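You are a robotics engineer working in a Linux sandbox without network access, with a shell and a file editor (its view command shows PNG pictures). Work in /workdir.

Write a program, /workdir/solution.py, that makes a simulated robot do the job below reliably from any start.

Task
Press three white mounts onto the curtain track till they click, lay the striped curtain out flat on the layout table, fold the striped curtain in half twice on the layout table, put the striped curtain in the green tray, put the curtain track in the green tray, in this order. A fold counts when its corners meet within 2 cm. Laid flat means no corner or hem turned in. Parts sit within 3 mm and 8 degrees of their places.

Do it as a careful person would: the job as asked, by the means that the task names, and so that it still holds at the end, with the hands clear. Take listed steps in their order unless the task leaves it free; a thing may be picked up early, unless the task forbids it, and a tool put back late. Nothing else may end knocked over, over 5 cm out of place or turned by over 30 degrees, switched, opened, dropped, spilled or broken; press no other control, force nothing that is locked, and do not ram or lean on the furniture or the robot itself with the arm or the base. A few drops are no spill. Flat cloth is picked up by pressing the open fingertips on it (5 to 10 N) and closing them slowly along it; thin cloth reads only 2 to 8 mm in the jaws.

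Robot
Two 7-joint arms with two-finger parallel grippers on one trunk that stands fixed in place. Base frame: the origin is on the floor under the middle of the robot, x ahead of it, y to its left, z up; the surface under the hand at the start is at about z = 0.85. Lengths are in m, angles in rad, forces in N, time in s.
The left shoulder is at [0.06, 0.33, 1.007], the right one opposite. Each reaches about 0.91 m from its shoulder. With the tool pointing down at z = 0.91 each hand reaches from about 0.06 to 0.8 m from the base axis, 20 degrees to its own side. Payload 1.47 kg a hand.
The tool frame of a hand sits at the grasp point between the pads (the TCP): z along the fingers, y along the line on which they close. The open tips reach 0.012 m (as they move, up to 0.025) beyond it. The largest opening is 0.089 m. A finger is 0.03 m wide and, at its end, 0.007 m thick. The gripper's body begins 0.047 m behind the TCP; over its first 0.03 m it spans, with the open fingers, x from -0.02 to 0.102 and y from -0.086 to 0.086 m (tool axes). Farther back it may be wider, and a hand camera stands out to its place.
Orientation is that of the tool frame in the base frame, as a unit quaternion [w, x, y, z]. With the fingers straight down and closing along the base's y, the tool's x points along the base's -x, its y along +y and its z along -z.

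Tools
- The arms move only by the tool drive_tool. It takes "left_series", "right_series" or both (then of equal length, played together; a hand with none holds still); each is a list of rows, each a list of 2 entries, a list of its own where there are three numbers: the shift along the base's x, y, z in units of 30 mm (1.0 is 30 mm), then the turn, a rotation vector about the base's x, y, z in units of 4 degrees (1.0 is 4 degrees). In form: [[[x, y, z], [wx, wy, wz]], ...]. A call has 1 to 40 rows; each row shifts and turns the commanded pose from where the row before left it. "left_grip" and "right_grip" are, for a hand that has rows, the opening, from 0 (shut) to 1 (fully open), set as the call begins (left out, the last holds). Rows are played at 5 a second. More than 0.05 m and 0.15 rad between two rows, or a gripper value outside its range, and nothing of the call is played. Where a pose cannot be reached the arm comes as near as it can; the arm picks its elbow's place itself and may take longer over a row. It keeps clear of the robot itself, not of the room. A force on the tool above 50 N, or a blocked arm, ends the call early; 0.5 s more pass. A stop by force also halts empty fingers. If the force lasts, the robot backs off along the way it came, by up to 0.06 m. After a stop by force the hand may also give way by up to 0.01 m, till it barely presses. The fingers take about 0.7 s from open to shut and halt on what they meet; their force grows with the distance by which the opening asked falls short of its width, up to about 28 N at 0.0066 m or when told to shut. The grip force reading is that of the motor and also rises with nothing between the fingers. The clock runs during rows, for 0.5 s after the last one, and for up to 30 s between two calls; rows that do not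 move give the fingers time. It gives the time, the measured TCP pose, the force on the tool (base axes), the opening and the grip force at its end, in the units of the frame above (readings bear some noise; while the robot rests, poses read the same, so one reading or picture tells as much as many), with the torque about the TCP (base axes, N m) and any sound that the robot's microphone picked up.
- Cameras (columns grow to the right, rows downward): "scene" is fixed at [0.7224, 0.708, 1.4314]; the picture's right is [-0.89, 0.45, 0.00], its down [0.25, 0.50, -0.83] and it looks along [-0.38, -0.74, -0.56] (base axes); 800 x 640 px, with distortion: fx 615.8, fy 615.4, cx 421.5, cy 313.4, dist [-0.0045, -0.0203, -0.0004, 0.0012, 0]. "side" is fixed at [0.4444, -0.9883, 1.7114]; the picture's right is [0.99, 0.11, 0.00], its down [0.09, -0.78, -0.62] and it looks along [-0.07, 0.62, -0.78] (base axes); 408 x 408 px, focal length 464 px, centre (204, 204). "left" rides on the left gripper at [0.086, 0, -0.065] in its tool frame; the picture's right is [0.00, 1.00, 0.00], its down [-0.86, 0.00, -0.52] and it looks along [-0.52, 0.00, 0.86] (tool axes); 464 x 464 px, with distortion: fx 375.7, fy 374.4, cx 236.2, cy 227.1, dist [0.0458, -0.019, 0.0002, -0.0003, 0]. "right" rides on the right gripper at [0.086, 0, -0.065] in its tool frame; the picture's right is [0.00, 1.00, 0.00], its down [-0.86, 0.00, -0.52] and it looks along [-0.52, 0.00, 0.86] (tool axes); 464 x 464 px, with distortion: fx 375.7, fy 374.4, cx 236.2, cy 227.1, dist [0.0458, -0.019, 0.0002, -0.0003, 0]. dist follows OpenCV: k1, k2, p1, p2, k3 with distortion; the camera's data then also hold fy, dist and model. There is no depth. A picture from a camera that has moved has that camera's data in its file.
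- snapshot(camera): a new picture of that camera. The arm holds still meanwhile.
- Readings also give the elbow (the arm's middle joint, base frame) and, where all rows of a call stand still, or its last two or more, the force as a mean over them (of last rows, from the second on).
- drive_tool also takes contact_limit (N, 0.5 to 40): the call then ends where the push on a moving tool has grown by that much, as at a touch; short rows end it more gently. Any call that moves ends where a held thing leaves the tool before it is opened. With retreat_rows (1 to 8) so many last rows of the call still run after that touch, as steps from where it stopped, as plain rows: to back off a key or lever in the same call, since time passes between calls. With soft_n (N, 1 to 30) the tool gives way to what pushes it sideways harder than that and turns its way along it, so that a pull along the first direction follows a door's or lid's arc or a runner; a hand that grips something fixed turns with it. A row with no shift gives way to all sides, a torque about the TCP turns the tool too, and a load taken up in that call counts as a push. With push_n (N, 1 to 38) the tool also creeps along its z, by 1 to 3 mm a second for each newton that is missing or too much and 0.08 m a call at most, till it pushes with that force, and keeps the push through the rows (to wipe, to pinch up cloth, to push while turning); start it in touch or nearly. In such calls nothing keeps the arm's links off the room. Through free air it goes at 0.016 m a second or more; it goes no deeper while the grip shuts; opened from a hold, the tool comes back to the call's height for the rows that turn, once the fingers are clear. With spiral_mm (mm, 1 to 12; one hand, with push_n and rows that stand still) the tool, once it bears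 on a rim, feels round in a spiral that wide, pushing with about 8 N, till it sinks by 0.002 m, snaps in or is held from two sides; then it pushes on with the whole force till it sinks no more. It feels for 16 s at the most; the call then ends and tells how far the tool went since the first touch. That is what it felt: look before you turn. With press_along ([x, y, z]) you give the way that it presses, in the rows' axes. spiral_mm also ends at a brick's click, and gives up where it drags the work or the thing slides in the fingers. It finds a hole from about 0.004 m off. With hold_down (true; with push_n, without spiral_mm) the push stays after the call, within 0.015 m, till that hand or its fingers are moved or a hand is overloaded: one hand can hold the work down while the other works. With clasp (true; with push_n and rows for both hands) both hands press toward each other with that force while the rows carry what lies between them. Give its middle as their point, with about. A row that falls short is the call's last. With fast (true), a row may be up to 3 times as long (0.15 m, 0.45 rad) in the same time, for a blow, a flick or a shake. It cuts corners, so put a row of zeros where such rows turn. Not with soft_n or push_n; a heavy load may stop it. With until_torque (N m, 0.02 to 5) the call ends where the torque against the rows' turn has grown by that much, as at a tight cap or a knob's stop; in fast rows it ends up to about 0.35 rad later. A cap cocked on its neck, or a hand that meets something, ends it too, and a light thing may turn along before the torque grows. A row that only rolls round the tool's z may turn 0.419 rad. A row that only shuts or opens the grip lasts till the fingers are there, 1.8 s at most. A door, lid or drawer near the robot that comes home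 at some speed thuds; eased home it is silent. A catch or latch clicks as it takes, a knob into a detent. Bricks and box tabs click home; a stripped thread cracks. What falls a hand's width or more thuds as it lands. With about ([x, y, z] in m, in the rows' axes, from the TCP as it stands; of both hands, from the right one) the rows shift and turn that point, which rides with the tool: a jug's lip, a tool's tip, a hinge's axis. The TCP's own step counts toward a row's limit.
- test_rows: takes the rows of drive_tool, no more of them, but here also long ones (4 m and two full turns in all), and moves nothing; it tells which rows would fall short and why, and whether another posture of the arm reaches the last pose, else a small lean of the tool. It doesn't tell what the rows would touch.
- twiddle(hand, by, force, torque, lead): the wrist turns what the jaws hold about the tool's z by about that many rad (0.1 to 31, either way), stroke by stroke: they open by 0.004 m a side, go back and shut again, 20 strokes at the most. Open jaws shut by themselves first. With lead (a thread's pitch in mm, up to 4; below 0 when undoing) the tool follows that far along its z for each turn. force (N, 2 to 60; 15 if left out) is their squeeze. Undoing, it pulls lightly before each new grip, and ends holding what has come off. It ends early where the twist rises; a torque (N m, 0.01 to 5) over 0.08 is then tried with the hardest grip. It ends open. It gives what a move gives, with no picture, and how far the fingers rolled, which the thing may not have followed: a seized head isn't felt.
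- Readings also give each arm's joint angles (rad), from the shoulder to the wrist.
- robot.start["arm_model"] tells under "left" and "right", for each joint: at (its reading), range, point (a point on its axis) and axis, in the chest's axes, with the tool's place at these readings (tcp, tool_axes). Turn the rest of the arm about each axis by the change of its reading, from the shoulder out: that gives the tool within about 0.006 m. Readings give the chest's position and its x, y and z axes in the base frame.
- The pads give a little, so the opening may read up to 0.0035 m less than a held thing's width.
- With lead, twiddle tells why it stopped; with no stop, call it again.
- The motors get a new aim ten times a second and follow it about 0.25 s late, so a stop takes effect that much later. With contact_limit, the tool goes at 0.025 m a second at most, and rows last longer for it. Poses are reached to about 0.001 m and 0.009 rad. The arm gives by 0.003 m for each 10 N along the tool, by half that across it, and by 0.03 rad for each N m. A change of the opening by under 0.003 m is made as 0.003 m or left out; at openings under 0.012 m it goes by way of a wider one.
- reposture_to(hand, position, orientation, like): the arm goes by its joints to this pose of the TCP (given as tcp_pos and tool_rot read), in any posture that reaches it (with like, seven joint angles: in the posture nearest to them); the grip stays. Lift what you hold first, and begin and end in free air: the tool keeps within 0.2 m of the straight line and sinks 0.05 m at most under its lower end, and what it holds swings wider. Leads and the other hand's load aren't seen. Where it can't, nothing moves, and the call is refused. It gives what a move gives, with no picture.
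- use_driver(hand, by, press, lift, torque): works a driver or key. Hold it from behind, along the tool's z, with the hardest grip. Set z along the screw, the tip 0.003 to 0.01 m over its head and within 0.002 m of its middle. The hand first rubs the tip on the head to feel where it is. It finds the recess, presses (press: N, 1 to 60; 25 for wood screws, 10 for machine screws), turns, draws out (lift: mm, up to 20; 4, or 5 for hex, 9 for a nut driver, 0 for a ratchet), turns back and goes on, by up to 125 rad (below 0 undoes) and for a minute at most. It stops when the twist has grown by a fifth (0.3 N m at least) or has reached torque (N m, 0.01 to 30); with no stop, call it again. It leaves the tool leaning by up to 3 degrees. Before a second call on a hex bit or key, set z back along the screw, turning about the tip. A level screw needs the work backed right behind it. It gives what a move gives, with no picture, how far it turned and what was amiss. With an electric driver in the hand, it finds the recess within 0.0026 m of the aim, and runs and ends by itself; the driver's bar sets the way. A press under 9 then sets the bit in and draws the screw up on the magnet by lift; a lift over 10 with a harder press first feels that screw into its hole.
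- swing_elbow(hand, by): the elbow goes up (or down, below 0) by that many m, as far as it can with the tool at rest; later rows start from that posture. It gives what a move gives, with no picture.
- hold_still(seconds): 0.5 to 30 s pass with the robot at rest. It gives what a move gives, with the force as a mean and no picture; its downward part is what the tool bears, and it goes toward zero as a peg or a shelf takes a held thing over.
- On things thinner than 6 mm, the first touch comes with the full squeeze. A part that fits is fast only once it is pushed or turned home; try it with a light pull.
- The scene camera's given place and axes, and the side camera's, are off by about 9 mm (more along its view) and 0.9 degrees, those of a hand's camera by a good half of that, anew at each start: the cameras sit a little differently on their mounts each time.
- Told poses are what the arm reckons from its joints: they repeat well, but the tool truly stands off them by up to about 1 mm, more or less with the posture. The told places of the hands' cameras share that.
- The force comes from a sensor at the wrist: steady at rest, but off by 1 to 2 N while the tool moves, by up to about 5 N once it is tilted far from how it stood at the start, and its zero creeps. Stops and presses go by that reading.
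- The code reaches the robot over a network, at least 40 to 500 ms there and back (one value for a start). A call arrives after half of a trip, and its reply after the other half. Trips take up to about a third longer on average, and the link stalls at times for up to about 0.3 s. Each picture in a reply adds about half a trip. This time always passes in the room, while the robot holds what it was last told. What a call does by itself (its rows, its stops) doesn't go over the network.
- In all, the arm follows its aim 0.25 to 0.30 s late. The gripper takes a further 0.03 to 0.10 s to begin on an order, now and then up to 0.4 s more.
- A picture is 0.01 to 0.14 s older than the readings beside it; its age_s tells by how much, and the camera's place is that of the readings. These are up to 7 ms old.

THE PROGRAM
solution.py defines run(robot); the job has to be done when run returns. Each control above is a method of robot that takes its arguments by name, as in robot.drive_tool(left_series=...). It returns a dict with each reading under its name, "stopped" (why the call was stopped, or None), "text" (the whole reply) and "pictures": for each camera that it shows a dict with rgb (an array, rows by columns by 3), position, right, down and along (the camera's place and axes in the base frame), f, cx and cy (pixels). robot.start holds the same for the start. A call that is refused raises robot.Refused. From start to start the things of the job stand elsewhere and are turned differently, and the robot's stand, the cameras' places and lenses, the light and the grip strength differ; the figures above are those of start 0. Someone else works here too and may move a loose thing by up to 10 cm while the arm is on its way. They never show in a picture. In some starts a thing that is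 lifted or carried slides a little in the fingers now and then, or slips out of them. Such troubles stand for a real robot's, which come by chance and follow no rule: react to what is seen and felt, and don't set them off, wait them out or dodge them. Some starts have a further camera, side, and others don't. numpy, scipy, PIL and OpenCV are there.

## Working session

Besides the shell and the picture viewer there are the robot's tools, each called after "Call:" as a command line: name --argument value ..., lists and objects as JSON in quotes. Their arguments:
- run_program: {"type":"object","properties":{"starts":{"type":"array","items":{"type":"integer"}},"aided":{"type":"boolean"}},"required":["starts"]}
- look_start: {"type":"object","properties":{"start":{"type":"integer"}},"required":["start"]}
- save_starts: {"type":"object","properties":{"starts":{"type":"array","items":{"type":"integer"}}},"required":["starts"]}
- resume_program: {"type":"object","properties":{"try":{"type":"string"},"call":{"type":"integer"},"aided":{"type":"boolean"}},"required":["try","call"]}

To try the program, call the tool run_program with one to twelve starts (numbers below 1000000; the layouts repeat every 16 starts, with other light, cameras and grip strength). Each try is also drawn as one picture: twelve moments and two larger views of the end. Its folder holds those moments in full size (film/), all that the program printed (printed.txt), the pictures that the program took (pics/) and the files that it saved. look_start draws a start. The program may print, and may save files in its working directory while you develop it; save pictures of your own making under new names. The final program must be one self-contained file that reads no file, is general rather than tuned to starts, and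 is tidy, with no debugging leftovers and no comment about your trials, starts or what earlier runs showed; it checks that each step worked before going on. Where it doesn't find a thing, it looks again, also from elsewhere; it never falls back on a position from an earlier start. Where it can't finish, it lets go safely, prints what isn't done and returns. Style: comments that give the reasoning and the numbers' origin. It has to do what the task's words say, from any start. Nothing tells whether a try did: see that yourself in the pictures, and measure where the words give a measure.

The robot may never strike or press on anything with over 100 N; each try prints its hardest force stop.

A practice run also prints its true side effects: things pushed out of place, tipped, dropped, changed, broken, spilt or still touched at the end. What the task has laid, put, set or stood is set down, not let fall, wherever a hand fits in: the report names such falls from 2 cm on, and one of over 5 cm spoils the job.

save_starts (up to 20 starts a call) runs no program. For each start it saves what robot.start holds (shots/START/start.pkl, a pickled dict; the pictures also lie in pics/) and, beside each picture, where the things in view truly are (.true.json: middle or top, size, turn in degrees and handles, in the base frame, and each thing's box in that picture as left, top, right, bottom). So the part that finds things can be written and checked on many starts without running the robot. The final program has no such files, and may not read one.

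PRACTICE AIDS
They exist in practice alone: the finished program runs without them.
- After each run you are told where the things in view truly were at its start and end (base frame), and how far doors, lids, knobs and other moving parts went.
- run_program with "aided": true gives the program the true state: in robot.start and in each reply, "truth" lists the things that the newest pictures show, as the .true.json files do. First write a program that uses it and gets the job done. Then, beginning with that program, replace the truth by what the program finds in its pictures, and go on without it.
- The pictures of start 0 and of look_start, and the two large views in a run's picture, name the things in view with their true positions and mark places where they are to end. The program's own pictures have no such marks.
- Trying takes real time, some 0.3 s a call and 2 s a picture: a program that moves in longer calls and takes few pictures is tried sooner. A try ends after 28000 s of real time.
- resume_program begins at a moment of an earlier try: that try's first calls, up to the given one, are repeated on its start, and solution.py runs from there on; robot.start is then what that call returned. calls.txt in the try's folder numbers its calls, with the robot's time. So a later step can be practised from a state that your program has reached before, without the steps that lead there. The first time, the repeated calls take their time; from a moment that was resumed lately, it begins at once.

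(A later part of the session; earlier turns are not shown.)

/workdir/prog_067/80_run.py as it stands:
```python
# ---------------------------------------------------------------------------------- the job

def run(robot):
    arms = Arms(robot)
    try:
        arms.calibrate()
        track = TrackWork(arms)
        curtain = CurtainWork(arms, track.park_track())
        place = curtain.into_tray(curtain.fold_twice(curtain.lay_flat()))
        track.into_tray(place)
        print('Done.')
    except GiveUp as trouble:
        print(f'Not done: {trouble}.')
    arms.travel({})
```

```bash
cd /workdir; cat prog/70_curtain.py prog/80_run.py
```

```text
# ---------------------------------------------------------------------------------- the curtain

PINCH_Z = TABLE + 0.029     # the fingertips are just above flat cloth
STEER, TOW, SQUARE, SHIFT, DRAW, TOW_HEIGHT = True, 0.024, 0.3, 0.003, 0.085, 0.115


@dataclass
class Pinch:
    """Where the jaws end up. The inner finger stays put while the outer one comes in from the
    side `outward` and gathers an arch of cloth; with no such side both fingers move."""
    pose: Pose
    outward: np.ndarray = (0.0, 0.0)
    opening: float = 0.04
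    # For a pinch at one end of an edge:
    along: np.ndarray = None        # the direction in which that edge leaves its corner
    inward: np.ndarray = None       # and that of the other edge
    corner: np.ndarray = None
    bite: tuple = (0.0007, 0.02)    # what the shut jaws should read

    @staticmethod
    def across(corner, k, deep):
        """Across a corner, for its edge k: from the bare table, or deep with both fingers on the cloth."""
        along, inward = corner.edges[k], corner.edges[1 - k]
        outward = -(along + inward) / norm(along + inward)
        return Pinch(Pose(at_height(corner.xy - (0.058 if deep else 0.034) * outward, PINCH_Z), heading(normal(outward))),
                     outward, 0.04, along, inward, corner.xy)

    @staticmethod
    def astride(end, along, aside, opening, side=0, twist=0.0):
        """Astride a line that is to become a crease, that far from its end. If only one finger is
        to move, `side` is 1 for that on the left of `along` and -1 for the other."""
        end, yaw = end - side * opening / 2 * normal(along), heading(along) + twist
        return Pinch(Pose(at_height(end + aside * along, PINCH_Z), yaw), side * normal(unit(yaw)),
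                     opening, along, normal(along), end)

    def inset(self):
        """How far the jaws are from the corner: along the edge, and into the cloth."""
        return np.linalg.solve(np.array([self.along, self.inward]).T, self.pose.p[:2] - self.corner)

    def slant(self):
        """The angle between the jaws and the edge."""
        return math.asin(min(abs(self.outward @ self.along), 1))

    def opened(self, gap):
        return self.pose.shifted(np.multiply(self.outward, gap / 2))


@dataclass
class Edge:
    """An edge of the curtain as two hands carry it."""
    middle: np.ndarray      # between the two TCPs
    direction: float        # from the right hand to the left
    gap: float
    trail: float            # 1: the cloth lies to the left of that direction, -1: right, 0: hangs

    def moved(self, ahead, height, trail):
        """Shifted to the right of its direction, which as a rule is away from the robot, with the
        fingertips that high."""
        return replace(self, trail=trail, middle=at_height(
            self.middle[:2] - ahead * normal(unit(self.direction)), TABLE + TIP + height))


@dataclass
class Hold:
    """A way for the two hands to take an edge by its corners."""
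    pinches: dict
    turns: dict         # half turns by which each hand differs from having its camera outside
    length: float       # of the edge
    drop: float         # of the cloth, from that edge to the opposite one
    cost: float

    def insets(self):
        return np.array([self.pinches[hand].inset() for hand in HANDS])

    def free(self):
        """The length of cloth that hangs from the jaws."""
        return self.drop - self.insets()[:, 1].mean()

    def gap(self):
        return norm(self.pinches['left'].pose.p - self.pinches['right'].pose.p)

    def pose(self, hand, edge):
        """The jaws are parallel to cloth that hangs, and turn back to their slant as it trails."""
        side, pinch, across = SIDE[hand], self.pinches[hand], unit(edge.direction)
        deeper, swing = pinch.inset()[1] - self.insets()[:, 1].mean(), edge.trail * PI / 2
        offset = at_height(side * edge.gap / 2 * across + deeper * math.sin(swing) * normal(across), -deeper * math.cos(swing))
        return within_reach(hand, Pose(edge.middle + offset, edge.direction + PI * (side > 0)
                                       + side * edge.trail * pinch.slant() + PI * self.turns[hand]))

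    def through(self, *edges):
        return {hand: [self.pose(hand, edge) for edge in edges] for hand in HANDS}


def collide(left, right):
    """Whether two upright hands would touch, each taken as discs round wrist, camera and links."""
    discs = [[(pose.p[:2] + along * unit(pose.yaw) + aside * normal(unit(pose.yaw)), radius)
              for along, aside, radius in ((0, 0, 0.058), (-0.075, 0, 0.033), (0, 0.05, 0.03), (0, -0.05, 0.03))]
             for pose in (left, right)]
    return any(norm(a - b) < ra + rb for (a, ra), (b, rb) in product(*discs))


def holds(pinches, length, drop, cost=0.0):
    """The ways in which both arms can take these two pinches and then hold them side by side."""
    for pair in (dict(zip(HANDS, pinches)), dict(zip(HANDS, pinches[::-1]))):
        turn = wrap(PI / 2 - heading(pair['left'].corner - pair['right'].corner))
        taken, turns = {}, {}
        for hand, pinch in pair.items():
            # The edge has to end up running straight across to the other hand.
            hanging = Pose([0.3, 0.14 * SIDE[hand], 0.9], PI / 2 + PI * (hand == 'left'))
            change = wrap(2 * (heading(pinch.along) - pinch.pose.yaw)) / 2 + turn \
                + wrap(-SIDE[hand] * PI / 2 - heading(pinch.along) - turn)
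            for extra in (PI, 0):
                start = legal(hand, replace(pinch.pose, yaw=pinch.pose.yaw + extra))
                count = round((start.yaw + change - hanging.yaw) / PI)
                end = replace(hanging, yaw=hanging.yaw + PI * count)
                if feasible(hand, start, replace(pinch, pose=start).opened(pinch.opening), end) \
                        and abs(legal(hand, end).yaw - end.yaw) < 1 and (hand not in turns or count % 2 == 0):
                    taken[hand], turns[hand] = replace(pinch, pose=start), count
        if len(turns) == 2 and abs(turn) < 1.9 and not collide(*(pinch.pose for pinch in taken.values())):
            yield Hold(taken, turns, length, drop, cost + 0.2 * abs(turn))


class CurtainWork:
    """Laying out, folding and stowing the striped curtain."""

    def __init__(self, arms, table):
        self.arms, self.table = arms, table
        self.near = table.plan.xy[table.to_curtain == 0].mean(0)
        self.handled = False

    def look(self):
        """The curtain from above, with the hands clear of it."""
        for attempt in range(4):
            hand = 'left' if self.near[1] > -0.12 else 'right'
            self.arms.travel({hand: overhead((np.clip(self.near[0] - 0.08, 0.32, 0.46), self.near[1]), 1.33)})
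            pictures = [self.arms.look(hand)]
            if not self.handled:    # the surveys do not always reach the table's edge
                self.table.edge = min(self.table.edge, Table(pictures).edge)
            cloth = Cloth(pictures, self.near, self.table)
            if not cloth.found:
                cloth = Cloth(self.arms.survey(attempt), (0.5, 0), self.table)
            if cloth.found:
                self.near = cloth.centre
                if cloth.whole or attempt:
                    return cloth
        raise GiveUp('the curtain is nowhere to be seen')

    # -- handling cloth

    def holding(self, hands):
        return all(0.0007 < self.arms.width(hand) < 0.02 for hand in hands)

    def work_jaws(self, pinches, shares, force):
        """Open or shut the jaws in steps, pressing on the table, with the inner fingers at rest."""
        for share in shares:
            gap = share * max(pinch.opening for pinch in pinches.values())
            self.arms.move({hand: pinch.opened(gap).z(self.arms.pose(hand).p[2]) for hand, pinch in pinches.items()},
                           gap, push_n=force)

    def pinch(self, pinches, forces=(7, 10, 10)):
        """Take the cloth. A hand that gets none tries again, wider and with the next force,
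        while the other holds on, for every pinch leaves a crease."""
        arms, todo = self.arms, pinches
        for hand, pinch in pinches.items():
            pinch.pose = legal(hand, pinch.pose)
        for attempt, force in enumerate(forces):
            opening = max(pinch.opening for pinch in todo.values())
            poses = {hand: pinch.opened(opening) for hand, pinch in todo.items()}
            if attempt:
                arms.move({hand: pose.up(0.03) for hand, pose in poses.items()}, opening, rest=1)
            elif not arms.travel({hand: pose.z(0.945) for hand, pose in poses.items()}, opening):
                return False
            arms.move(poses, step=0.03)
            arms.stay(todo, rest=2, push_n=force)
            self.work_jaws(todo, (0.75, 0.5, 0.25, 0), force)
            arms.move({hand: arms.pose(hand).up(0.008) for hand in todo}, rest=2)
            todo = {hand: pinch for hand, pinch in todo.items() if not pinch.bite[0] < arms.width(hand) < pinch.bite[1]}
            if not todo:
                self.handled = True
                return True
            if attempt + 1 == len(forces):
                break
            if self.holding(todo):
                self.unpinch(todo, force)
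            arms.move({hand: arms.pose(hand).up(0.03) for hand in todo})
            for pinch in todo.values():
                pinch.pose, pinch.opening = pinch.opened(-0.008), pinch.opening + 0.008
        self.unpinch(pinches, force)
        arms.rise()
        return False

    def unpinch(self, pinches, force=6.5):
        """Press on the cloth, and let the opening fingers stroke the arches flat."""
        self.arms.move({hand: pinch.opened(0) for hand, pinch in pinches.items()})
        self.arms.stay(pinches, rest=2, push_n=force)
        self.work_jaws(pinches, (0.33, 0.67, 1), force)

    def release(self, hands):
        """Open wide, so that the arch in the jaws can spread, and lift the hands away."""
        self.arms.stay(hands, 0.06)
        self.arms.rise()

    def spread(self, hold, edge):
        """Undo the pinches of an edge that has been drawn out."""
        pinches = {}
        for hand in HANDS:
            pose = hold.pose(hand, edge).z(PINCH_Z)
            closing = normal(unit(pose.yaw))
            pinches[hand] = Pinch(pose, -closing * np.sign(edge.trail * normal(unit(edge.direction)) @ closing),
                                  hold.pinches[hand].opening / 2 + 0.04)
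        self.unpinch(pinches)
        self.arms.rise()

    def lead(self, paths, **options):
        """Move the held cloth; if it slips from a hand, lower it and let go."""
        self.arms.move(paths, step=0.03, **options)
        if self.holding(paths):
            return True
        self.arms.move({hand: self.arms.pose(hand).at([0.5, self.arms.pose(hand).p[1], PINCH_Z + 0.02]) for hand in paths})
        self.release(paths)
        return False

    def hang(self, hold, y, gap):
        """Lift the held cloth till it hangs free, just beyond the table's near edge."""
        top = Edge(np.array([self.table.edge, y, 0]), PI / 2, gap, 0).moved(-0.045, hold.free() + 0.03, 0)
        if hold.free() < 0.25:
            paths = {hand: [self.arms.pose(hand).z(top.middle[2])] for hand in HANDS}
        else:   # the arms get that high only near the robot
            paths = {hand: [self.arms.pose(hand).z(0.95), hold.pose(hand, top.moved(0.11, hold.free() - 0.03, 0))]
                     for hand in HANDS}
        self.near = np.array([self.table.edge + 0.2, y])
        return top if self.lead({hand: paths[hand] + [hold.pose(hand, top)] for hand in HANDS}, rest=2) else None

    def comb(self, hold, top, path):
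        """Let the cloth's end down past the table's edge and draw it along the path. Set down on
        the top, a hem that curls the wrong way would turn under; the edge combs it out."""
        return self.lead(hold.through(top, top.moved(0, hold.free() - 0.04, 0))) and self.lead(hold.through(*path))

    # -- laying out

    def drag(self, cloth):
        """Draw the heap out by the right end of its tape, which frees the two left corners. The
        corners that trail come to lie 0.17 m nearer and 0.13 m farther than the hand."""
        spots = [xy for xy in cloth.tape_ends() + [cloth.centre] if xy[0] > self.table.edge + 0.03
                 and reach_room('left', Pose(at_height(xy, 0.945), 0)) > 0.008]
        goal = max(grid([self.table.edge + 0.21], np.arange(-0.24, -0.165, 0.01)),
                   key=lambda xy: min(self.table.room(xy[None]), 0.06) - 0.1 * xy[1]
                   + min(reach_room('left', Pose(at_height(xy, CLEAR), 0)), 0.01))
        start = spots[0] if spots else max(cloth.outline, key=lambda xy: xy[0]) - (0.03, 0)
        if self.pinch({'left': Pinch(Pose(at_height(start, PINCH_Z), PI / 2), opening=0.035)}):
            here = self.arms.pose('left')
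            if self.lead({'left': [here.z(0.905), here.at(at_height(goal, 0.905))]}):
                self.release(['left'])

    def swivel(self, cloth):
        """Give the curtain's middle half a turn under the open fingertips. Its corners follow by a
        quarter turn and stay flat, so the near edge comes to the left, where it can be taken."""
        arms, goal = self.arms, np.array([self.table.edge + 0.19, 0.04])
        hand = 'left' if cloth.centre[1] > 0 else 'right'
        yaw = azimuth(hand, goal) + SIDE[hand] * PI
        start = Pose(at_height(cloth.centre, TABLE + 0.018), yaw + PI / 2)     # open tips reach 13 mm
        arms.travel({hand: start.z(CLEAR)})
        arms.move({hand: start})
        arms.stay([hand], rest=2, push_n=5)
        arms.move({hand: Pose(at_height(goal, arms.pose(hand).p[2]), yaw - PI / 2)}, push_n=5)
        arms.rise()
        self.near = goal

    def pull_aside(self, track):
        """Move the heap by 8 cm, to where there is most room."""
        cloth = self.look()
        shift = max(ring(0, 0.08), key=lambda shift: min(self.table.room(cloth.outline + shift),
                                                         track.distance(cloth.outline + shift).min()))
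        if self.pinch({'left': Pinch(Pose(at_height(cloth.centre, PINCH_Z), PI))}):
            lifted = self.arms.pose('left').z(CLEAR)
            if self.lead({'left': [lifted, lifted.shifted(shift).z(0.92)]}):
                self.release(['left'])

    def lay_holds(self, cloth):
        """Ways to lift the curtain by an edge; a straight, short edge is the best."""
        for a, b, doubt in cloth.edges():
            short = a.taped != b.taped
            length, drop = (CLOTH_SHORT, CLOTH_LONG) if short else (CLOTH_LONG, CLOTH_SHORT)
            pinches = [Pinch.across(a, 0, short or not a.clear), Pinch.across(b, 1, not (short and b.clear))]
            if norm(b.xy - a.xy) < length + 0.025 \
                    and self.table.room(np.array([pinch.opened(0.08).p[:2] for pinch in pinches])) > 0.01:
                for hold in holds(pinches, length, drop, doubt + (not short)):
                    if hold.pinches['right'].corner is a.xy:    # else the corners would be turned in
                        yield hold

    def lay(self, hold):
        """Draw the curtain over the table's edge and out, so that it trails flat behind."""
        arms, full = self.arms, hold.length - hold.insets()[:, 0].sum()
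        top = self.pinch(hold.pinches) and self.hang(hold, 0, max(min(hold.gap(), full) - 0.012, 0.215))
        if not top:
            return False
        arms.move(hold.through(replace(top, gap=full + 0.02)), contact_limit=3)
        top.gap = (arms.pose('left').p - arms.pose('right').p)[1] - 0.004
        end = top.moved(0.1 + hold.free(), 0.02, 1)     # the corners hang 19 mm out of the jaws
        if not self.comb(hold, top, [end.moved(-0.24, 0.07, 0.5), end]):
            return False
        self.spread(hold, end)
        return True

    def lay_flat(self):
        """The curtain lying flat, where it can be folded."""
        lays, dragged = 0, False        # lays in a row; whether the last step was a drag
        for attempt in range(14):
            cloth = self.look()
            if cloth.flaw() < 0.016 + 0.001 * attempt and self.fold_holds(cloth, 0):
                return cloth
            hold = min(self.lay_holds(cloth), key=lambda hold: hold.cost, default=None)
            # A corner that is turned in stays so if it is pinched, and only those that trail are
            # combed out. So if laying leaves a far corner in doubt, the near ones are taken next.
            if lays > 1 or lays and (hold is None or hold.cost > 0.8) or dragged and hold is None:
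                self.swivel(cloth)
                lays, dragged = 0, False
            elif self.handled and hold:
                lays, dragged = lays + (1 if self.lay(hold) else 2), False
            else:
                self.drag(cloth)
                dragged = self.handled
        raise GiveUp('it does not lie flat')

    # -- folding

    @staticmethod
    def fold_holds(cloth, folds):
        """Ways to take the curtain by the line that halves its long sides."""
        box = cloth.quadrangle()[0]
        a, b, c, d = np.roll(box, int(norm(box[1] - box[0]) < norm(box[2] - box[1])), 0)
        long, short = (b - a + c - d) / 2, (c + d - a - b) / 2
        middle, along = box.mean(0), normal(long) / norm(long)
        if folds == 0:      # a pucker near one end would mislead the outline, but not the stripes
            right, left = (cloth.between_stripes(middle + way * 0.36 * short, long / norm(long)) for way in (-1, 1))
            stripes = heading(left - right)
            along = unit(stripes + SQUARE * wrap(heading(along) - stripes))
            middle = (left + right) / 2 + SHIFT * normal(along) * np.sign(along[1])
        length = abs(short @ along)
        # With a camera between them the hands have to be 0.175 apart.
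        aside = min((length - 0.172) / 2, 0.018)
        if folds == 0:
            pinches = [Pinch.astride(middle - way * length / 2 * along, way * along, aside, 0.037) for way in (1, -1)]
        else:
            along = along * np.sign(along[0])
            pinches = [Pinch.astride(middle - length / 2 * along, along, aside, 0.058, -1, -0.2),
                       Pinch.astride(middle + length / 2 * along, -along, aside, 0.058, 1)]
            pinches[0].bite, pinches[1].bite = (0.0026, 0.006), (0.0007, 0.006)
        return [hold for hold in holds(pinches, length, norm(long) / 2 - 0.02) if hold.turns['left'] == 0 or not folds]

    def fold(self, hold, y, turn):
        """Lift the curtain by its middle, so that the halves hang side by side, and draw it out
        flat again. No finger comes near the corners, so they lie as they hung. On the way it is
        steered to the right by `turn`."""
        arms, free = self.arms, hold.free()
        top = self.pinch(hold.pinches, (7,)) and self.hang(hold, y, hold.gap())
        if not top:
            return
        path = [top.moved(0.05, free - 0.04, 0)]
        if free > 0.16:
            path.append(path[0].moved(free + 0.07, 0.014, 0))
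        else:
            for height in np.maximum(np.linspace(free - 0.055, free - 0.13, 6), DRAW):
                ahead = replace(path[-1], direction=path[-1].direction - turn / 12).moved(0.047 if turn else 0.027, height, 0)
                path.append(replace(ahead, direction=ahead.direction - turn / 12))
            path.append(path[-1].moved(0.8 * (DRAW - 0.014), 0.014, 0))
        if self.comb(hold, top, path):
            arms.stay(HANDS, 0.025)
            arms.rise()
            self.near = path[-1].moved(-free / 2, 0, 0).middle[:2]

    def well_folded(self, cloth, folds):
        return cloth.flaw(folds) < 0.05

    def fold_twice(self):
        """Lay the curtain out and fold it, all over again if a fold goes wrong; returns the packet."""
        for _ in range(3):
            cloth = self.lay_flat()
            for folds, (y, turn) in enumerate(((0, 0), (0.12, PI / 2) if STEER else (0.04, 0))):
                for _ in range(5):      # a pinch that takes nothing leaves it as it was
                    ways = self.fold_holds(cloth, folds)
                    if ways:
                        self.fold(min(ways, key=lambda hold: hold.cost), y, turn)
                    cloth = self.look()
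                    if cloth.flaw(folds) > 0.04:
                        break
                if not self.well_folded(cloth, folds + 1):
                    break
            else:
                return cloth
        raise GiveUp('its corners do not meet')

    # -- stowing

    def tray(self):
        for attempt in range(3):
            pictures = look_at_tray(self.arms) + (self.arms.survey(attempt) if attempt else [])
            tray = find_tray(pictures, (0.46, -0.48))
            if tray:
                return tray
        raise GiveUp('the tray is nowhere to be seen')

    def tow(self, cloth, tray):
        """Draw the packet by the middle of its second crease over the rim and into the tray.
        It stays low and under tension all the way; if it hung, its layers would part."""
        box = cloth.quadrangle()[0]
        sides = [(box[k - 1], box[k]) for k in range(4) if norm(box[k] - box[k - 1]) > norm(box[k - 1] - box[k - 2])]
        a, b = max(sides, key=lambda side: sum(side) @ (1, -1))
        inward = normal(b - a) / norm(b - a)
        if not self.pinch({'right': Pinch(Pose(at_height((a + b) / 2 + TOW * inward, PINCH_Z), heading(a - b)), -inward, TOW + 0.016)}):
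            return
        start = self.arms.pose('right')
        way = 0.4 * norm(start.p[:2] - tray.across(0.14))
        # A Bezier curve that sets out square to the crease and comes in square to the tray's side.
        knots = np.array([start.p[:2], start.p[:2] - way * inward, tray.across(0.14 + way), tray.across(0.14)])
        points = [np.array([(1 - t) ** 3, 3 * t * (1 - t) ** 2, 3 * t * t * (1 - t), t ** 3]) @ knots
                  for t in np.linspace(0, 1, 12)[1:]] + [tray.across(v) for v in np.linspace(0.11, -0.04, 6)]
        path, tail = [], start.p[:2] + 0.1 * inward
        for xy in points:
            # The packet follows like a trailer, and the jaws turn with it.
            tail = xy + 0.1 * (tail - xy) / norm(tail - xy)
            height = min(0.01 + 1.3 * norm(xy - start.p[:2]), TOW_HEIGHT)
            path.append(Pose(at_height(xy, TABLE + TIP + height), start.yaw + wrap(heading(tail - xy) - heading(inward))))
        if self.lead({'right': path[:6]}) and self.lead({'right': path[6:]}) \
                and self.lead({'right': path[-1].at(at_height(tray.across(-0.09), TABLE + TIP + 0.02))}):
            self.release(['right'])
        self.near = self.arms.pose('right').p[:2] + (0, 0.08)

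    def stow(self, cloth):
        """Bring the packet into the tray."""
        for _ in range(3):
            self.tow(cloth, self.tray())
            cloth = self.look()
            if self.tray().holds(cloth.outline):
                return
        raise GiveUp('it is not wholly in the tray')


# ---------------------------------------------------------------------------------- the job

def steps(arms):
    """Do the job, yielding after each of STEPS."""
    arms.calibrate()
    track = TrackWork(arms)
    track.fit_mounts()
    yield
    curtain = CurtainWork(arms, track.park_track())
    packet = curtain.fold_twice()
    yield
    curtain.stow(packet)
    yield
    track.into_tray(curtain.tray())
    yield


STEPS = ('pressing the mounts on', 'laying out and folding the curtain',
         'putting the curtain in the tray', 'putting the track in the tray')


def run(robot):
    arms, done = Arms(robot), 0
    try:
        for _ in steps(arms):
            done += 1
        print('Done.')
    except (GiveUp, robot.Refused) as trouble:
        print(f'Not done: {STEPS[done]} ({trouble})', *STEPS[done + 1:], sep='; ')
    arms.withdraw()
```

```bash
cd /workdir; cat prog/30_parts.py prog/40_cloth.py
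```

```text
# ---------------------------------------------------------------------------------- finding parts

def ring(centre, radius, count=16):
    angles = np.arange(count) * 2 * PI / count
    return centre + radius * np.stack([np.cos(angles), np.sin(angles)], -1)


def dark_dots(plan, least):
    """Centres of the small dark spots on a grey or white ground, the darkest first."""
    dots = plan.blurred(plan.light, 0.005) - plan.blurred(plan.light, 0.0015)
    dots[plan.blurred(plan.grey, 0.005) < 0.65] = 0
    tops = np.argwhere((dots > least) & (dots == cv2.dilate(dots, np.ones((7, 7))))
                       & (plan.distance(~plan.seen) > 0.004))
    found = []
    for row, col in sorted(tops, key=lambda top: -dots[tuple(top)]):
        if row > 0 and col > 0:
            found.append(plan.place(peak(dots[row - 1:row + 2, col - 1:col + 2])[0]
                                    + (row - 1, col - 1)))
    return found


def find_mounts(pictures, near, span, floor=TABLE):
    """Mounts that stand upright on `floor`: an evenly white disc with a dark dot in its middle.

    The dashes on the curtains' tape are oblong and paler (0.5 under their ground at most, the
    dots 0.6 and more), and the paint spots on the table have no dot. A quarter of the disc may
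    be hidden, as under the edge of the curtain.
    """
    plan = Plan(pictures, floor + MOUNT_HEIGHT, 0.001, near, span)
    found = []
    for dot in dark_dots(plan, 0.1):
        face = np.median(plan.sample(plan.light, ring(dot, 0.006)))
        depth = face - plan.sample(plan.light, dot)
        rim = ring(dot, 0.01)
        even = (plan.sample(plan.grey, rim) > 0.6) & (abs(plan.sample(plan.light, rim) - face) < 0.15)
        oblong = np.ptp(plan.sample(plan.light, ring(dot, 0.003))) > 0.35 * depth
        if depth > 0.5 and not oblong and even.mean() > 0.65:
            found.append(dot)
    return found


def has_mount(pictures, stud):
    """Whether a mount sits on this stud: its dot is 0.65 and more darker than all that is round
    it, a bare stud 0.5 at most. Of several views the steepest counts."""
    plan = Plan(pictures, TRACK_TOP + MOUNT_HEIGHT, 0.001, stud, 0.02)
    dots = plan.blurred(plan.light, 0.004) - plan.blurred(plan.light, 0.001)
    dot = plan.place(peak(dots * (norm(plan.xy - stud) < 0.005))[0])
    depth = np.percentile(plan.sample(plan.light, ring(dot, 0.006)), 20) - plan.sample(plan.light, dot)
    return depth > 0.55 and plan.sample(plan.grey, ring(dot, 0.01)).mean() > 0.75


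@dataclass
class Track:
    centre: np.ndarray
    angle: float

    def along(self, distance):
        return self.centre + np.multiply.outer(distance, unit(self.angle))

    def stud(self, number):
        """Studs are numbered -1, 0 and 1."""
        return self.along(number * STUD_PITCH)

    def distance(self, xy):
        """How far points are from the track's middle line."""
        along = np.clip((xy - self.centre) @ unit(self.angle), -TRACK_LENGTH / 2, TRACK_LENGTH / 2)
        return norm(xy - self.along(along))

    def outline(self):
        return self.along(np.linspace(-0.5, 0.5, 27) * TRACK_LENGTH)


def find_track(pictures, near, span):
    """The track: a grey bar with bare wood along both sides, which the curtains' tape lacks."""
    plan = Plan(pictures, TRACK_TOP, 0.003, near, span)
    offsets = (np.stack(np.indices((105, 105)), -1) - 52) * plan.cell
    best = (0, None)
    for angle in np.arange(0, PI, PI / 60):
        inside = abs(offsets @ unit(angle)) < 0.47 * TRACK_LENGTH
        across = offsets @ normal(unit(angle))
        mean = lambda image, kernel: cv2.filter2D(image.astype(np.float32), -1, kernel / kernel.sum(),
                                                  borderType=cv2.BORDER_CONSTANT)
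        sides = [mean(plan.wood, inside & (abs(across - v) < 0.003)) for v in (-0.02, 0.02)]
        index, score = peak(mean(plan.grey, inside & (abs(across) < 0.005))
                            + 0.4 * np.minimum(*sides))
        if score > best[0]:
            best = score, Track(plan.place(index), angle)
    return refine_track(pictures, best[1], 0.05) if best[0] > 0.8 else None


def refine_track(pictures, guess, slack):
    """Fit the track's long edges and the inner edges of its black end caps, starting from a
    guess that may be `slack` off lengthwise. None if it is not there; one end in view is enough."""
    track = fit_track_edges(pictures, guess, 0.45 * TRACK_LENGTH)
    if track is None:
        return None
    plan = Plan(pictures, TRACK_TOP, 0.0005, track.centre, (0.18 + slack, 0.005), track.angle)
    seen = plan.seen.all(1)
    light = np.where(seen, plan.light.mean(1), np.nan)
    spots = plan.middle[0] + np.arange(-slack, slack, plan.cell) / plan.cell
    read = lambda u: np.interp(spots + u / plan.cell, np.arange(len(light)), light)
    cap = TRACK_LENGTH / 2 - 0.006          # the caps are 6 mm long
    step = sum(np.nan_to_num(read(end * (cap - 0.002)) - read(end * (cap + 0.002)))
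               * np.nan_to_num(read(end * (cap + 0.003)) < -0.35) for end in (-1, 1))
    index, contrast = peak(step)
    return Track(track.along(index[0] * plan.cell - slack), track.angle) if contrast > 0.3 else None


def fit_track_edges(pictures, guess, half_length):
    """Shift and turn a stretch of track across its length so that its top face fits."""
    plan = Plan(pictures, TRACK_TOP, 0.0005, guess.centre, (half_length, 0.03), guess.angle)
    grey, light = plan.blurred(plan.grey, 0.0005), plan.blurred(plan.light, 0.0005)
    cells = lambda v: int(round(v / plan.cell))
    read = lambda image, v: np.roll(image, -cells(v), 1)
    edge, fit = TRACK_WIDTH / 2, 0
    for side in (-1, 1):
        inner, outer = side * (edge - 0.001), side * (edge + 0.001)
        # The side face that shows in slanted views may be grey too, but it is darker.
        fit = fit + (read(grey, inner) - read(grey, outer) + 0.5 * read(grey, side * 0.005)
                     + 0.5 * np.minimum(abs(read(light, inner) - read(light, outer)), 0.6)) \
            * read(plan.distance(~plan.seen) > 0.002, outer)
    rows = np.flatnonzero(plan.seen[:, plan.middle[1]])[::4]
    if len(rows) < 20:
        return None
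    u = (rows - rows.mean()) * plan.cell
    shifts, slopes = np.arange(-0.012, 0.012, plan.cell), np.arange(-0.1, 0.1, 0.002)
    cols = plan.middle[1] + (shifts[:, None, None] + slopes[:, None] * u) / plan.cell
    scores = fit[rows, np.clip(cols.round().astype(int), 0, fit.shape[1] - 1)].mean(-1)
    (shift, slope), score = peak(scores)
    if score < 1.2:
        return None
    slope = slopes[0] + slope * 0.002
    shift = shifts[0] + shift * plan.cell + slope * (plan.middle[0] - rows.mean()) * plan.cell
    return Track(guess.centre + shift * normal(unit(guess.angle)), guess.angle + slope)


def find_stud(picture, track, number):
    """A bare stud, from close by. Its top is the only thing on the middle line of the plain
    metal that has a sharp edge all the way round; shadows have a soft one on a side or two."""
    line = fit_track_edges([picture], Track(track.stud(number), track.angle), 0.03)
    if line is None:
        return None
    plan = Plan([picture], TRACK_TOP + STUD_HEIGHT, 0.00025, line.centre, (0.012, 0.006), line.angle)
    fine = plan.blurred(plan.light, 0.00015) - plan.blurred(plan.light, 0.0007)
    slopes = np.stack(np.gradient(fine, plan.cell), -1) @ plan.frame
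    edges = [np.max([abs(plan.sample(slopes @ way, plan.xy + radius * way))
                     for radius in np.linspace(0.0017, STUD_WIDTH / 2, 5)], 0) for way in ring(0, 1)]
    sharpness = plan.blurred(np.log(np.clip(edges, 10, 400)).mean(0), 0.0003)
    allowed = (line.distance(plan.xy) < 0.0016) & (norm(plan.xy - line.centre) < 0.008)
    index, score = peak(sharpness * allowed)
    return plan.place(index) if score > 4.3 else None       # studs score about 5, mounts 3.5


@dataclass(eq=False)
class Mount:
    """A loose mount: the middle of its head, and the way from its foot to its head."""
    head: np.ndarray
    axis: np.ndarray

    @staticmethod
    def resting(xy, tilt=0.0, direction=0.0):
        """Upright, on its side (tilt ON_SIDE, head toward `direction`) or on its head (PI)."""
        height = {0: MOUNT_HEIGHT - 0.004, ON_SIDE: 0.0136, PI: 0.004}[tilt]
        return Mount(at_height(xy, TABLE + height),
                     at_height(math.sin(tilt) * unit(direction), math.cos(tilt)))

    def upright(self):
        return self.axis[2] > 0.9

    def on_side(self):
        return abs(self.axis[2]) < 0.9

    def grasp(self, yaw, pitch, shift=0.0):
        """A pose round the head, with the fingertips' lowest corner just above the table. A
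        toppled mount is held by the very tips, to leave room for tilting them the other way."""
        room = self.head[2] - TABLE - (0.003 if self.upright() else 0.002) - FINGER / 2 * abs(math.sin(pitch))
        beyond = min(room / math.cos(pitch), 0.014 if self.upright() else 0.006)
        return pitched(self.head + at_height(shift * unit(yaw), 0), yaw, pitch, TIP - beyond)

    def discs(self):
        """The rims of the head (8 mm high) and of the neck, as points."""
        side = np.cross(self.axis, [0.6, 0.8, 0])
        rim = ring(0, 1) @ np.array([side, np.cross(self.axis, side)]) / norm(side)
        return [np.concatenate([self.head + along * self.axis + width / 2 * rim for along in ends])
                for width, ends in ((MOUNT_HEAD, (0.004, -0.004)), (MOUNT_NECK, (0, -0.018)))]


def inspect_mount(picture, near, misleading):
    """A score (1 at best) and the mount whose outline best fits the white near a spot.
    `misleading(ground, xy)` tells where other white things lie, by the points at which a line
    of sight meets the table and the level of the track."""
    plan = Plan([picture], TRACK_TOP, 0.0005, near, 0.045)
    eye = picture.position
    ground = eye[:2] + (plan.xy - eye[:2]) * (eye[2] - TABLE) / (eye[2] - TRACK_TOP)
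    white = ((2 * plan.grey - 1) * plan.seen).astype(np.float32)
    white[orange(plan) | ((white > 0) & misleading(ground, plan.xy))] = 0
    dots = dark_dots(Plan([picture], TABLE + MOUNT_HEIGHT, 0.001, near, 0.025), 0.25)
    fits = []
    for lie in [(0, 0), (PI, 0)] + [(ON_SIDE, angle) for angle in np.arange(36) * PI / 18]:
        shape = np.zeros(white.shape, np.uint8)
        for points in Mount.resting(near, *lie).discs():
            cells = plan.index(picture.point(picture.pixel(points), TRACK_TOP))[:, ::-1]
            cv2.fillConvexPoly(shape, cv2.convexHull(cells.round().astype(np.int32)), 1)
        kernel = 2.0 * shape - (plan.distance(shape > 0) < 0.004)
        scores = cv2.filter2D(white, -1, kernel / abs(kernel).sum(), borderType=cv2.BORDER_CONSTANT)
        index, score = peak(scores * (norm(plan.xy - near[:2]) < 0.02))
        fits.append((score, Mount.resting(plan.place(index), *lie)))
        if lie[0] == 0:     # a dot speaks for an upright mount, the more so where much is hidden
            fits += [(0.26 + 0.75 * plan.sample(scores, dot), Mount.resting(dot)) for dot in dots]
    return max(fits, key=lambda fit: fit[0])


def find_held_mount(picture, below_tcp, within):
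    """The dot of the mount in the jaws, in the tool's axes, taken to be that far under the TCP."""
    tool = picture.tool
    plan = Plan([picture], tool.p[2] - below_tcp, 0.0005, tool.p, 0.022)
    dots = plan.blurred(plan.light, 0.004) - plan.blurred(plan.light, 0.0012)
    dots[(plan.distance(~plan.seen) < 0.006) | (norm(plan.xy - tool.p[:2]) > within)] = 0
    index, contrast = peak(dots)
    return at_height(plan.place(index) - tool.p[:2], 0) @ tool.axes() if contrast > 0.15 else None


def green(plan):
    return plan.opened((plan.red < -0.45) & (plan.yellow > -0.1), 0.01)


@dataclass
class Tray:
    centre: np.ndarray
    angle: float        # of its long side, which points away from the robot

    def across(self, distance):
        """A point that far to the left of the middle."""
        return self.centre + distance * normal(unit(self.angle))

    def holds(self, points):
        local = (points - self.centre) @ np.array([unit(self.angle), normal(unit(self.angle))]).T
        return (abs(local) < np.array(TRAY_SIZE) / 2 - 0.006).all()


def find_tray(pictures, near):
    """The green tray, if it is wholly in view."""
    plan = Plan(pictures, TRAY_RIM, 0.002, near, 0.36)
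    cells = np.argwhere(largest(green(plan)))
    if len(cells) < 100:
        return None
    corners = plan.place(cv2.boxPoints(cv2.minAreaRect(cells.astype(np.float32))))
    long, short = sorted(np.diff(corners[:3], axis=0), key=norm, reverse=True)
    if abs(np.array([norm(long), norm(short)]) - TRAY_SIZE).max() > 0.025:
        return None
    return Tray(corners.mean(0), heading(long * np.sign(long[0])))


# ---------------------------------------------------------------------------------- seeing the curtain

FOLDED_SIZE = ([0.407, 0.326], [0.33, 0.205], [0.207, 0.168])     # outlines after 0, 1 and 2 folds


def orange(plan):
    """Body and hem of the striped curtain. Glare takes the hem's (red, yellow) down to
    (0.2, -0.07); the red swatch reads (0.6, -0.17)."""
    return plan.opened((plan.red > 0.16) & (plan.yellow > 0.4 * plan.red - 0.22), 0.003)


def line_through(points):
    middle = points.mean(0)
    direction = np.linalg.svd(points - middle, full_matrices=False)[2][0]
    return middle, direction * np.sign(direction @ (points[-1] - points[0]) + 1e-12)


def crossing(a, b):
    """Where two lines (point, direction) meet."""
    return a[0] + a[1] * ((b[0] - a[0]) @ normal(b[1])) / (a[1] @ normal(b[1]) + 1e-12)


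@dataclass
class Corner:
    """A corner of the curtain, with the directions in which its two edges leave it."""
    xy: np.ndarray
    edges: list
    number: int             # of its point on the outline
    taped: bool
    clear: bool             # square, with hem or tape on both edges; else it may be turned in


class Cloth:
    """The striped curtain from above: orange with cream stripes, a white tape along one edge
    and a dark hem along the other three. An edge that shows neither is a fold."""

    def __init__(self, pictures, near, table):
        self.plan = plan = Plan(pictures, TABLE + 0.002, 0.001, near, (0.42, 0.5))
        # Closing by 20 mm bridges the cream stripes, by 45 mm the tape as well.
        core = largest(plan.closed(orange(plan), 0.02))
        self.found = core.sum() * plan.cell ** 2 > 0.004
        if not self.found:
            return
        close_by = plan.distance(core) < 0.035
        coloured = orange(plan) & close_by
        white = (plan.pale > 0.5) & (plan.grey > 0) & (plan.light > -0.6) & close_by \
            & (plan.closed(coloured, 0.045) | ~table.marked(plan.xy))
        self.tape = plan.opened(plan.closed(white, 0.003), 0.014)   # too wide for a stripe
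        # From body to hem the hue, (G - B) / (R - B), drops by 0.09 and the light by 0.3.
        red, blue = np.exp(plan.red + 0.17), np.exp(-plan.yellow - 0.27)
        self.shade = ((1 - blue) / np.maximum(red - blue, 1e-3) / 0.09 + plan.light / 0.3) / 2
        self.coloured = coloured
        # A 3 mm strip of the body shows outside the tape, whose corners the opening has rounded.
        fringe = (plan.distance(self.tape) < 0.006) & (white | (plan.red > 0.08))
        body = largest(plan.closed(core | coloured | self.tape | fringe, 0.016))
        # Tape that lies on paint leaves a notch.
        body |= plan.closed(body, 0.09) & (plan.distance((plan.pale > 0.5) & table.marked(plan.xy)) < 0.006)
        border = max(cv2.findContours(body.astype(np.uint8), cv2.RETR_EXTERNAL,
                                      cv2.CHAIN_APPROX_NONE)[0], key=len)
        self.body = cv2.fillPoly(np.zeros(body.shape, np.uint8), [border], 1) > 0
        self.tape &= self.body
        self.centre = plan.xy[self.body].mean(0)
        self.whole = plan.distance(~plan.seen)[self.body].min() > 0.003
        # The outline in steps of 1 mm, running anticlockwise.
        points = plan.place(border[:, 0, ::-1])
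        if cv2.contourArea(points.astype(np.float32), oriented=True) < 0:
            points = points[::-1]
        run = np.cumsum(norm(points - np.roll(points, 1, 0)))
        self.outline = np.stack([np.interp(np.arange(0, run[-1], 0.001), run, c) for c in points.T], -1)
        # Where the tape lies on paint, white on white, the outline is a guess.
        self.sure = plan.sample(plan.distance(plan.opened((plan.pale > 0.5) & table.marked(plan.xy) & ~self.body, 0.008)),
                                self.outline) > 0.006
        self.sure |= plan.sample(plan.distance(plan.opened(coloured, 0.008)), self.outline) < 0.003

    def stretch(self, start, first, last):
        """Outline points from `first` to `last` mm on from the point numbered `start`."""
        return self.outline[(start + np.linspace(first, last, abs(last - first) + 1).astype(int))
                            % len(self.outline)]

    def trim(self, start, way, inward):
        """'tape' or 'hem' if the outline shows that from this point on, else None. The hem is
        14 to 21 mm wide and the tape runs from 3 to 28 mm inside the edge."""
        def band(image, first, last, depths):
            return self.plan.sample(image, self.stretch(start, first * way, last * way)
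                                    + np.array(depths)[:, None, None] * inward)

        if band(self.tape, 10, 48, [0.013]).mean() > 0.7:
            return 'tape'
        hem, body = (32, 48, [0.005, 0.007, 0.009]), (32, 62, np.arange(0.025, 0.045, 0.002))
        plain = band(self.coloured, *body) > 0.9        # between the stripes
        if band(self.coloured, *hem).mean() > 0.7 and plain.mean() > 0.15 \
                and np.median(band(self.shade, *body)[plain]) - np.median(band(self.shade, *hem)) > 0.55:
            return 'hem'
        return None

    def corners(self):
        """The sharp bends of the outline that are, or may be, corners of the curtain."""
        ahead, behind = (np.roll(self.outline, n, 0) - self.outline for n in (-30, 30))
        angle = np.arctan2(ahead[:, 0] * behind[:, 1] - ahead[:, 1] * behind[:, 0],
                           (ahead * behind).sum(1)) % (2 * PI)
        sharpest = np.min([np.roll(angle, n) for n in range(-20, 21)], 0)
        to_tape = self.plan.distance(self.tape)
        for i in np.flatnonzero((angle == sharpest) & (angle < 2.3)):
            lines = [line_through(self.stretch(i, 5 * way, 36 * way)) for way in (1, -1)]
            xy, edges = crossing(*lines), [line[1] for line in lines]
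            trims = [self.trim(i, 1, normal(edges[0])), self.trim(i, -1, -normal(edges[1]))]
            clear = norm(xy - self.outline[i]) < 0.012 and abs(edges[0] @ edges[1]) < 0.45 \
                and None not in trims and 'hem' in trims
            if not clear:
                middle = heading(ahead[i]) + angle[i] / 2
                xy, edges = self.outline[i], [unit(middle - PI / 4), unit(middle + PI / 4)]
            yield Corner(xy, edges, i, self.plan.sample(to_tape, xy) < 0.03, clear)

    def edges(self):
        """Pairs of corners with a real edge between them, and how much that is in doubt."""
        for a, b in permutations(list(self.corners()), 2):
            gap, run = norm(b.xy - a.xy), (b.number - a.number) % len(self.outline)
            if 0.14 < gap and run < 1300 * gap + 20:
                trims = [self.trim(a.number + n, 1, normal(line_through(self.stretch(a.number + n, 20, 60))[1]))
                         for n in range(-20, run - 60, 20)]
                bent = 2 - (a.edges[0] - b.edges[1]) @ (b.xy - a.xy) / gap
                folded = trims.count(None) / len(trims)
                if bent < 1:
                    yield a, b, bent + folded + (2 - a.clear - b.clear) * (1.5 if folded < 0.5 else 4)

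    def tape_ends(self):
        """Points on the visible tape 15 mm from its two ends, the right one first."""
        points = self.plan.xy[self.tape]
        if len(points) < 200:
            return []
        middle, direction = line_through(points)
        along = (points - middle) @ direction * np.sign(direction[1] + 1e-9)
        ends = [points[abs(along - limit) < 0.03] for limit in (along.min(), along.max())]
        return [end[norm(end - np.median(end, axis=0)).argmin()] for end in ends]

    def quadrangle(self):
        """The corners, anticlockwise, of four straight sides fitted to the outline, and the
        outline's largest distance from those sides."""
        outline = self.outline[self.sure]
        box = cv2.boxPoints(cv2.minAreaRect(outline.astype(np.float32))).astype(float)
        box = box[np.argsort([heading(c - box.mean(0)) for c in box])]
        for _ in range(2):
            sides = [(a, (b - a) / norm(b - a)) for a, b in zip(box, np.roll(box, -1, 0))]
            off = np.array([abs((outline - a) @ normal(d)) for a, d in sides])
            own = [outline[off.argmin(0) == k] for k in range(4)]
            if min(map(len, own)) < 20:
                return box, np.inf
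            lines = [line_through(points) for points in own]
            box = np.array([crossing(lines[k - 1], lines[k]) for k in range(4)])
        return box, off.min(0).max()

    def flaw(self, folds=0):
        """How far, in m, the outline is from that of the curtain lying flat, folded that often.
        A corner that is turned in by 2 cm leaves the outline 1 cm inside the straight sides."""
        box, ragged = self.quadrangle()
        sides = norm(np.roll(box, -1, 0) - box)
        size = np.roll(FOLDED_SIZE[folds] * 2, int(sides[1] + sides[3] > sides[0] + sides[2]))
        skew = abs(norm(box[0] - box[2]) - norm(box[1] - box[3])) / 2
        return max(abs(sides - size).max(), skew, 1.5 * ragged) if self.whole else np.inf

    def between_stripes(self, xy, long):
        """The point nearest to xy, in the direction `long`, that is midway between two stripes."""
        along = np.arange(-1.5, 1.5, 0.02) * STRIPE_PITCH
        cream = self.plan.sample(self.plan.blurred(self.plan.pale, 0.003), xy + along[:, None] * long)
        return xy + np.angle(-cream @ np.exp(2j * PI * along / STRIPE_PITCH)) / (2 * PI) * STRIPE_PITCH * long

    def spread(self):
        """The share of the curtain's area that its outline covers."""
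        return self.body.sum() * self.plan.cell ** 2 / (CLOTH_LONG * CLOTH_SHORT)


class Table:
    """What lies on the table that is no part of the job, from a view of all of it."""

    def __init__(self, pictures):
        self.plan = plan = Plan(pictures, TABLE, 0.002, (0.5, 0), (0.42, 0.8))
        curtain = plan.distance(largest(plan.closed(orange(plan), 0.02)))
        other = plan.seen & ~plan.wood & (curtain > 0.035)
        # The paint spots are flat and at most 5 cm across, so they are in nobody's way.
        things = plan.opened(other & (plan.grey < 0.1), 0.012) | plan.opened(other, 0.06)
        self.marks = plan.distance(plan.seen & (plan.pale > 0.4) & (curtain > 0.035)) < 0.004
        self.clearance = plan.distance(things)
        self.to_curtain = curtain
        wood = plan.xy[plan.opened(plan.wood, 0.02) & (abs(plan.xy[..., 1]) < 0.3)]
        self.edge = np.percentile(wood[:, 0], 0.5)      # x of the table's near edge

    def marked(self, xy):
        return self.plan.sample(self.marks, xy) > 0.5

    def room(self, xy):
        """The least distance of these points from other things and from the table's edge."""
        return min(self.plan.sample(self.clearance, xy).min(), np.min(xy[..., 0]) - self.edge)
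```

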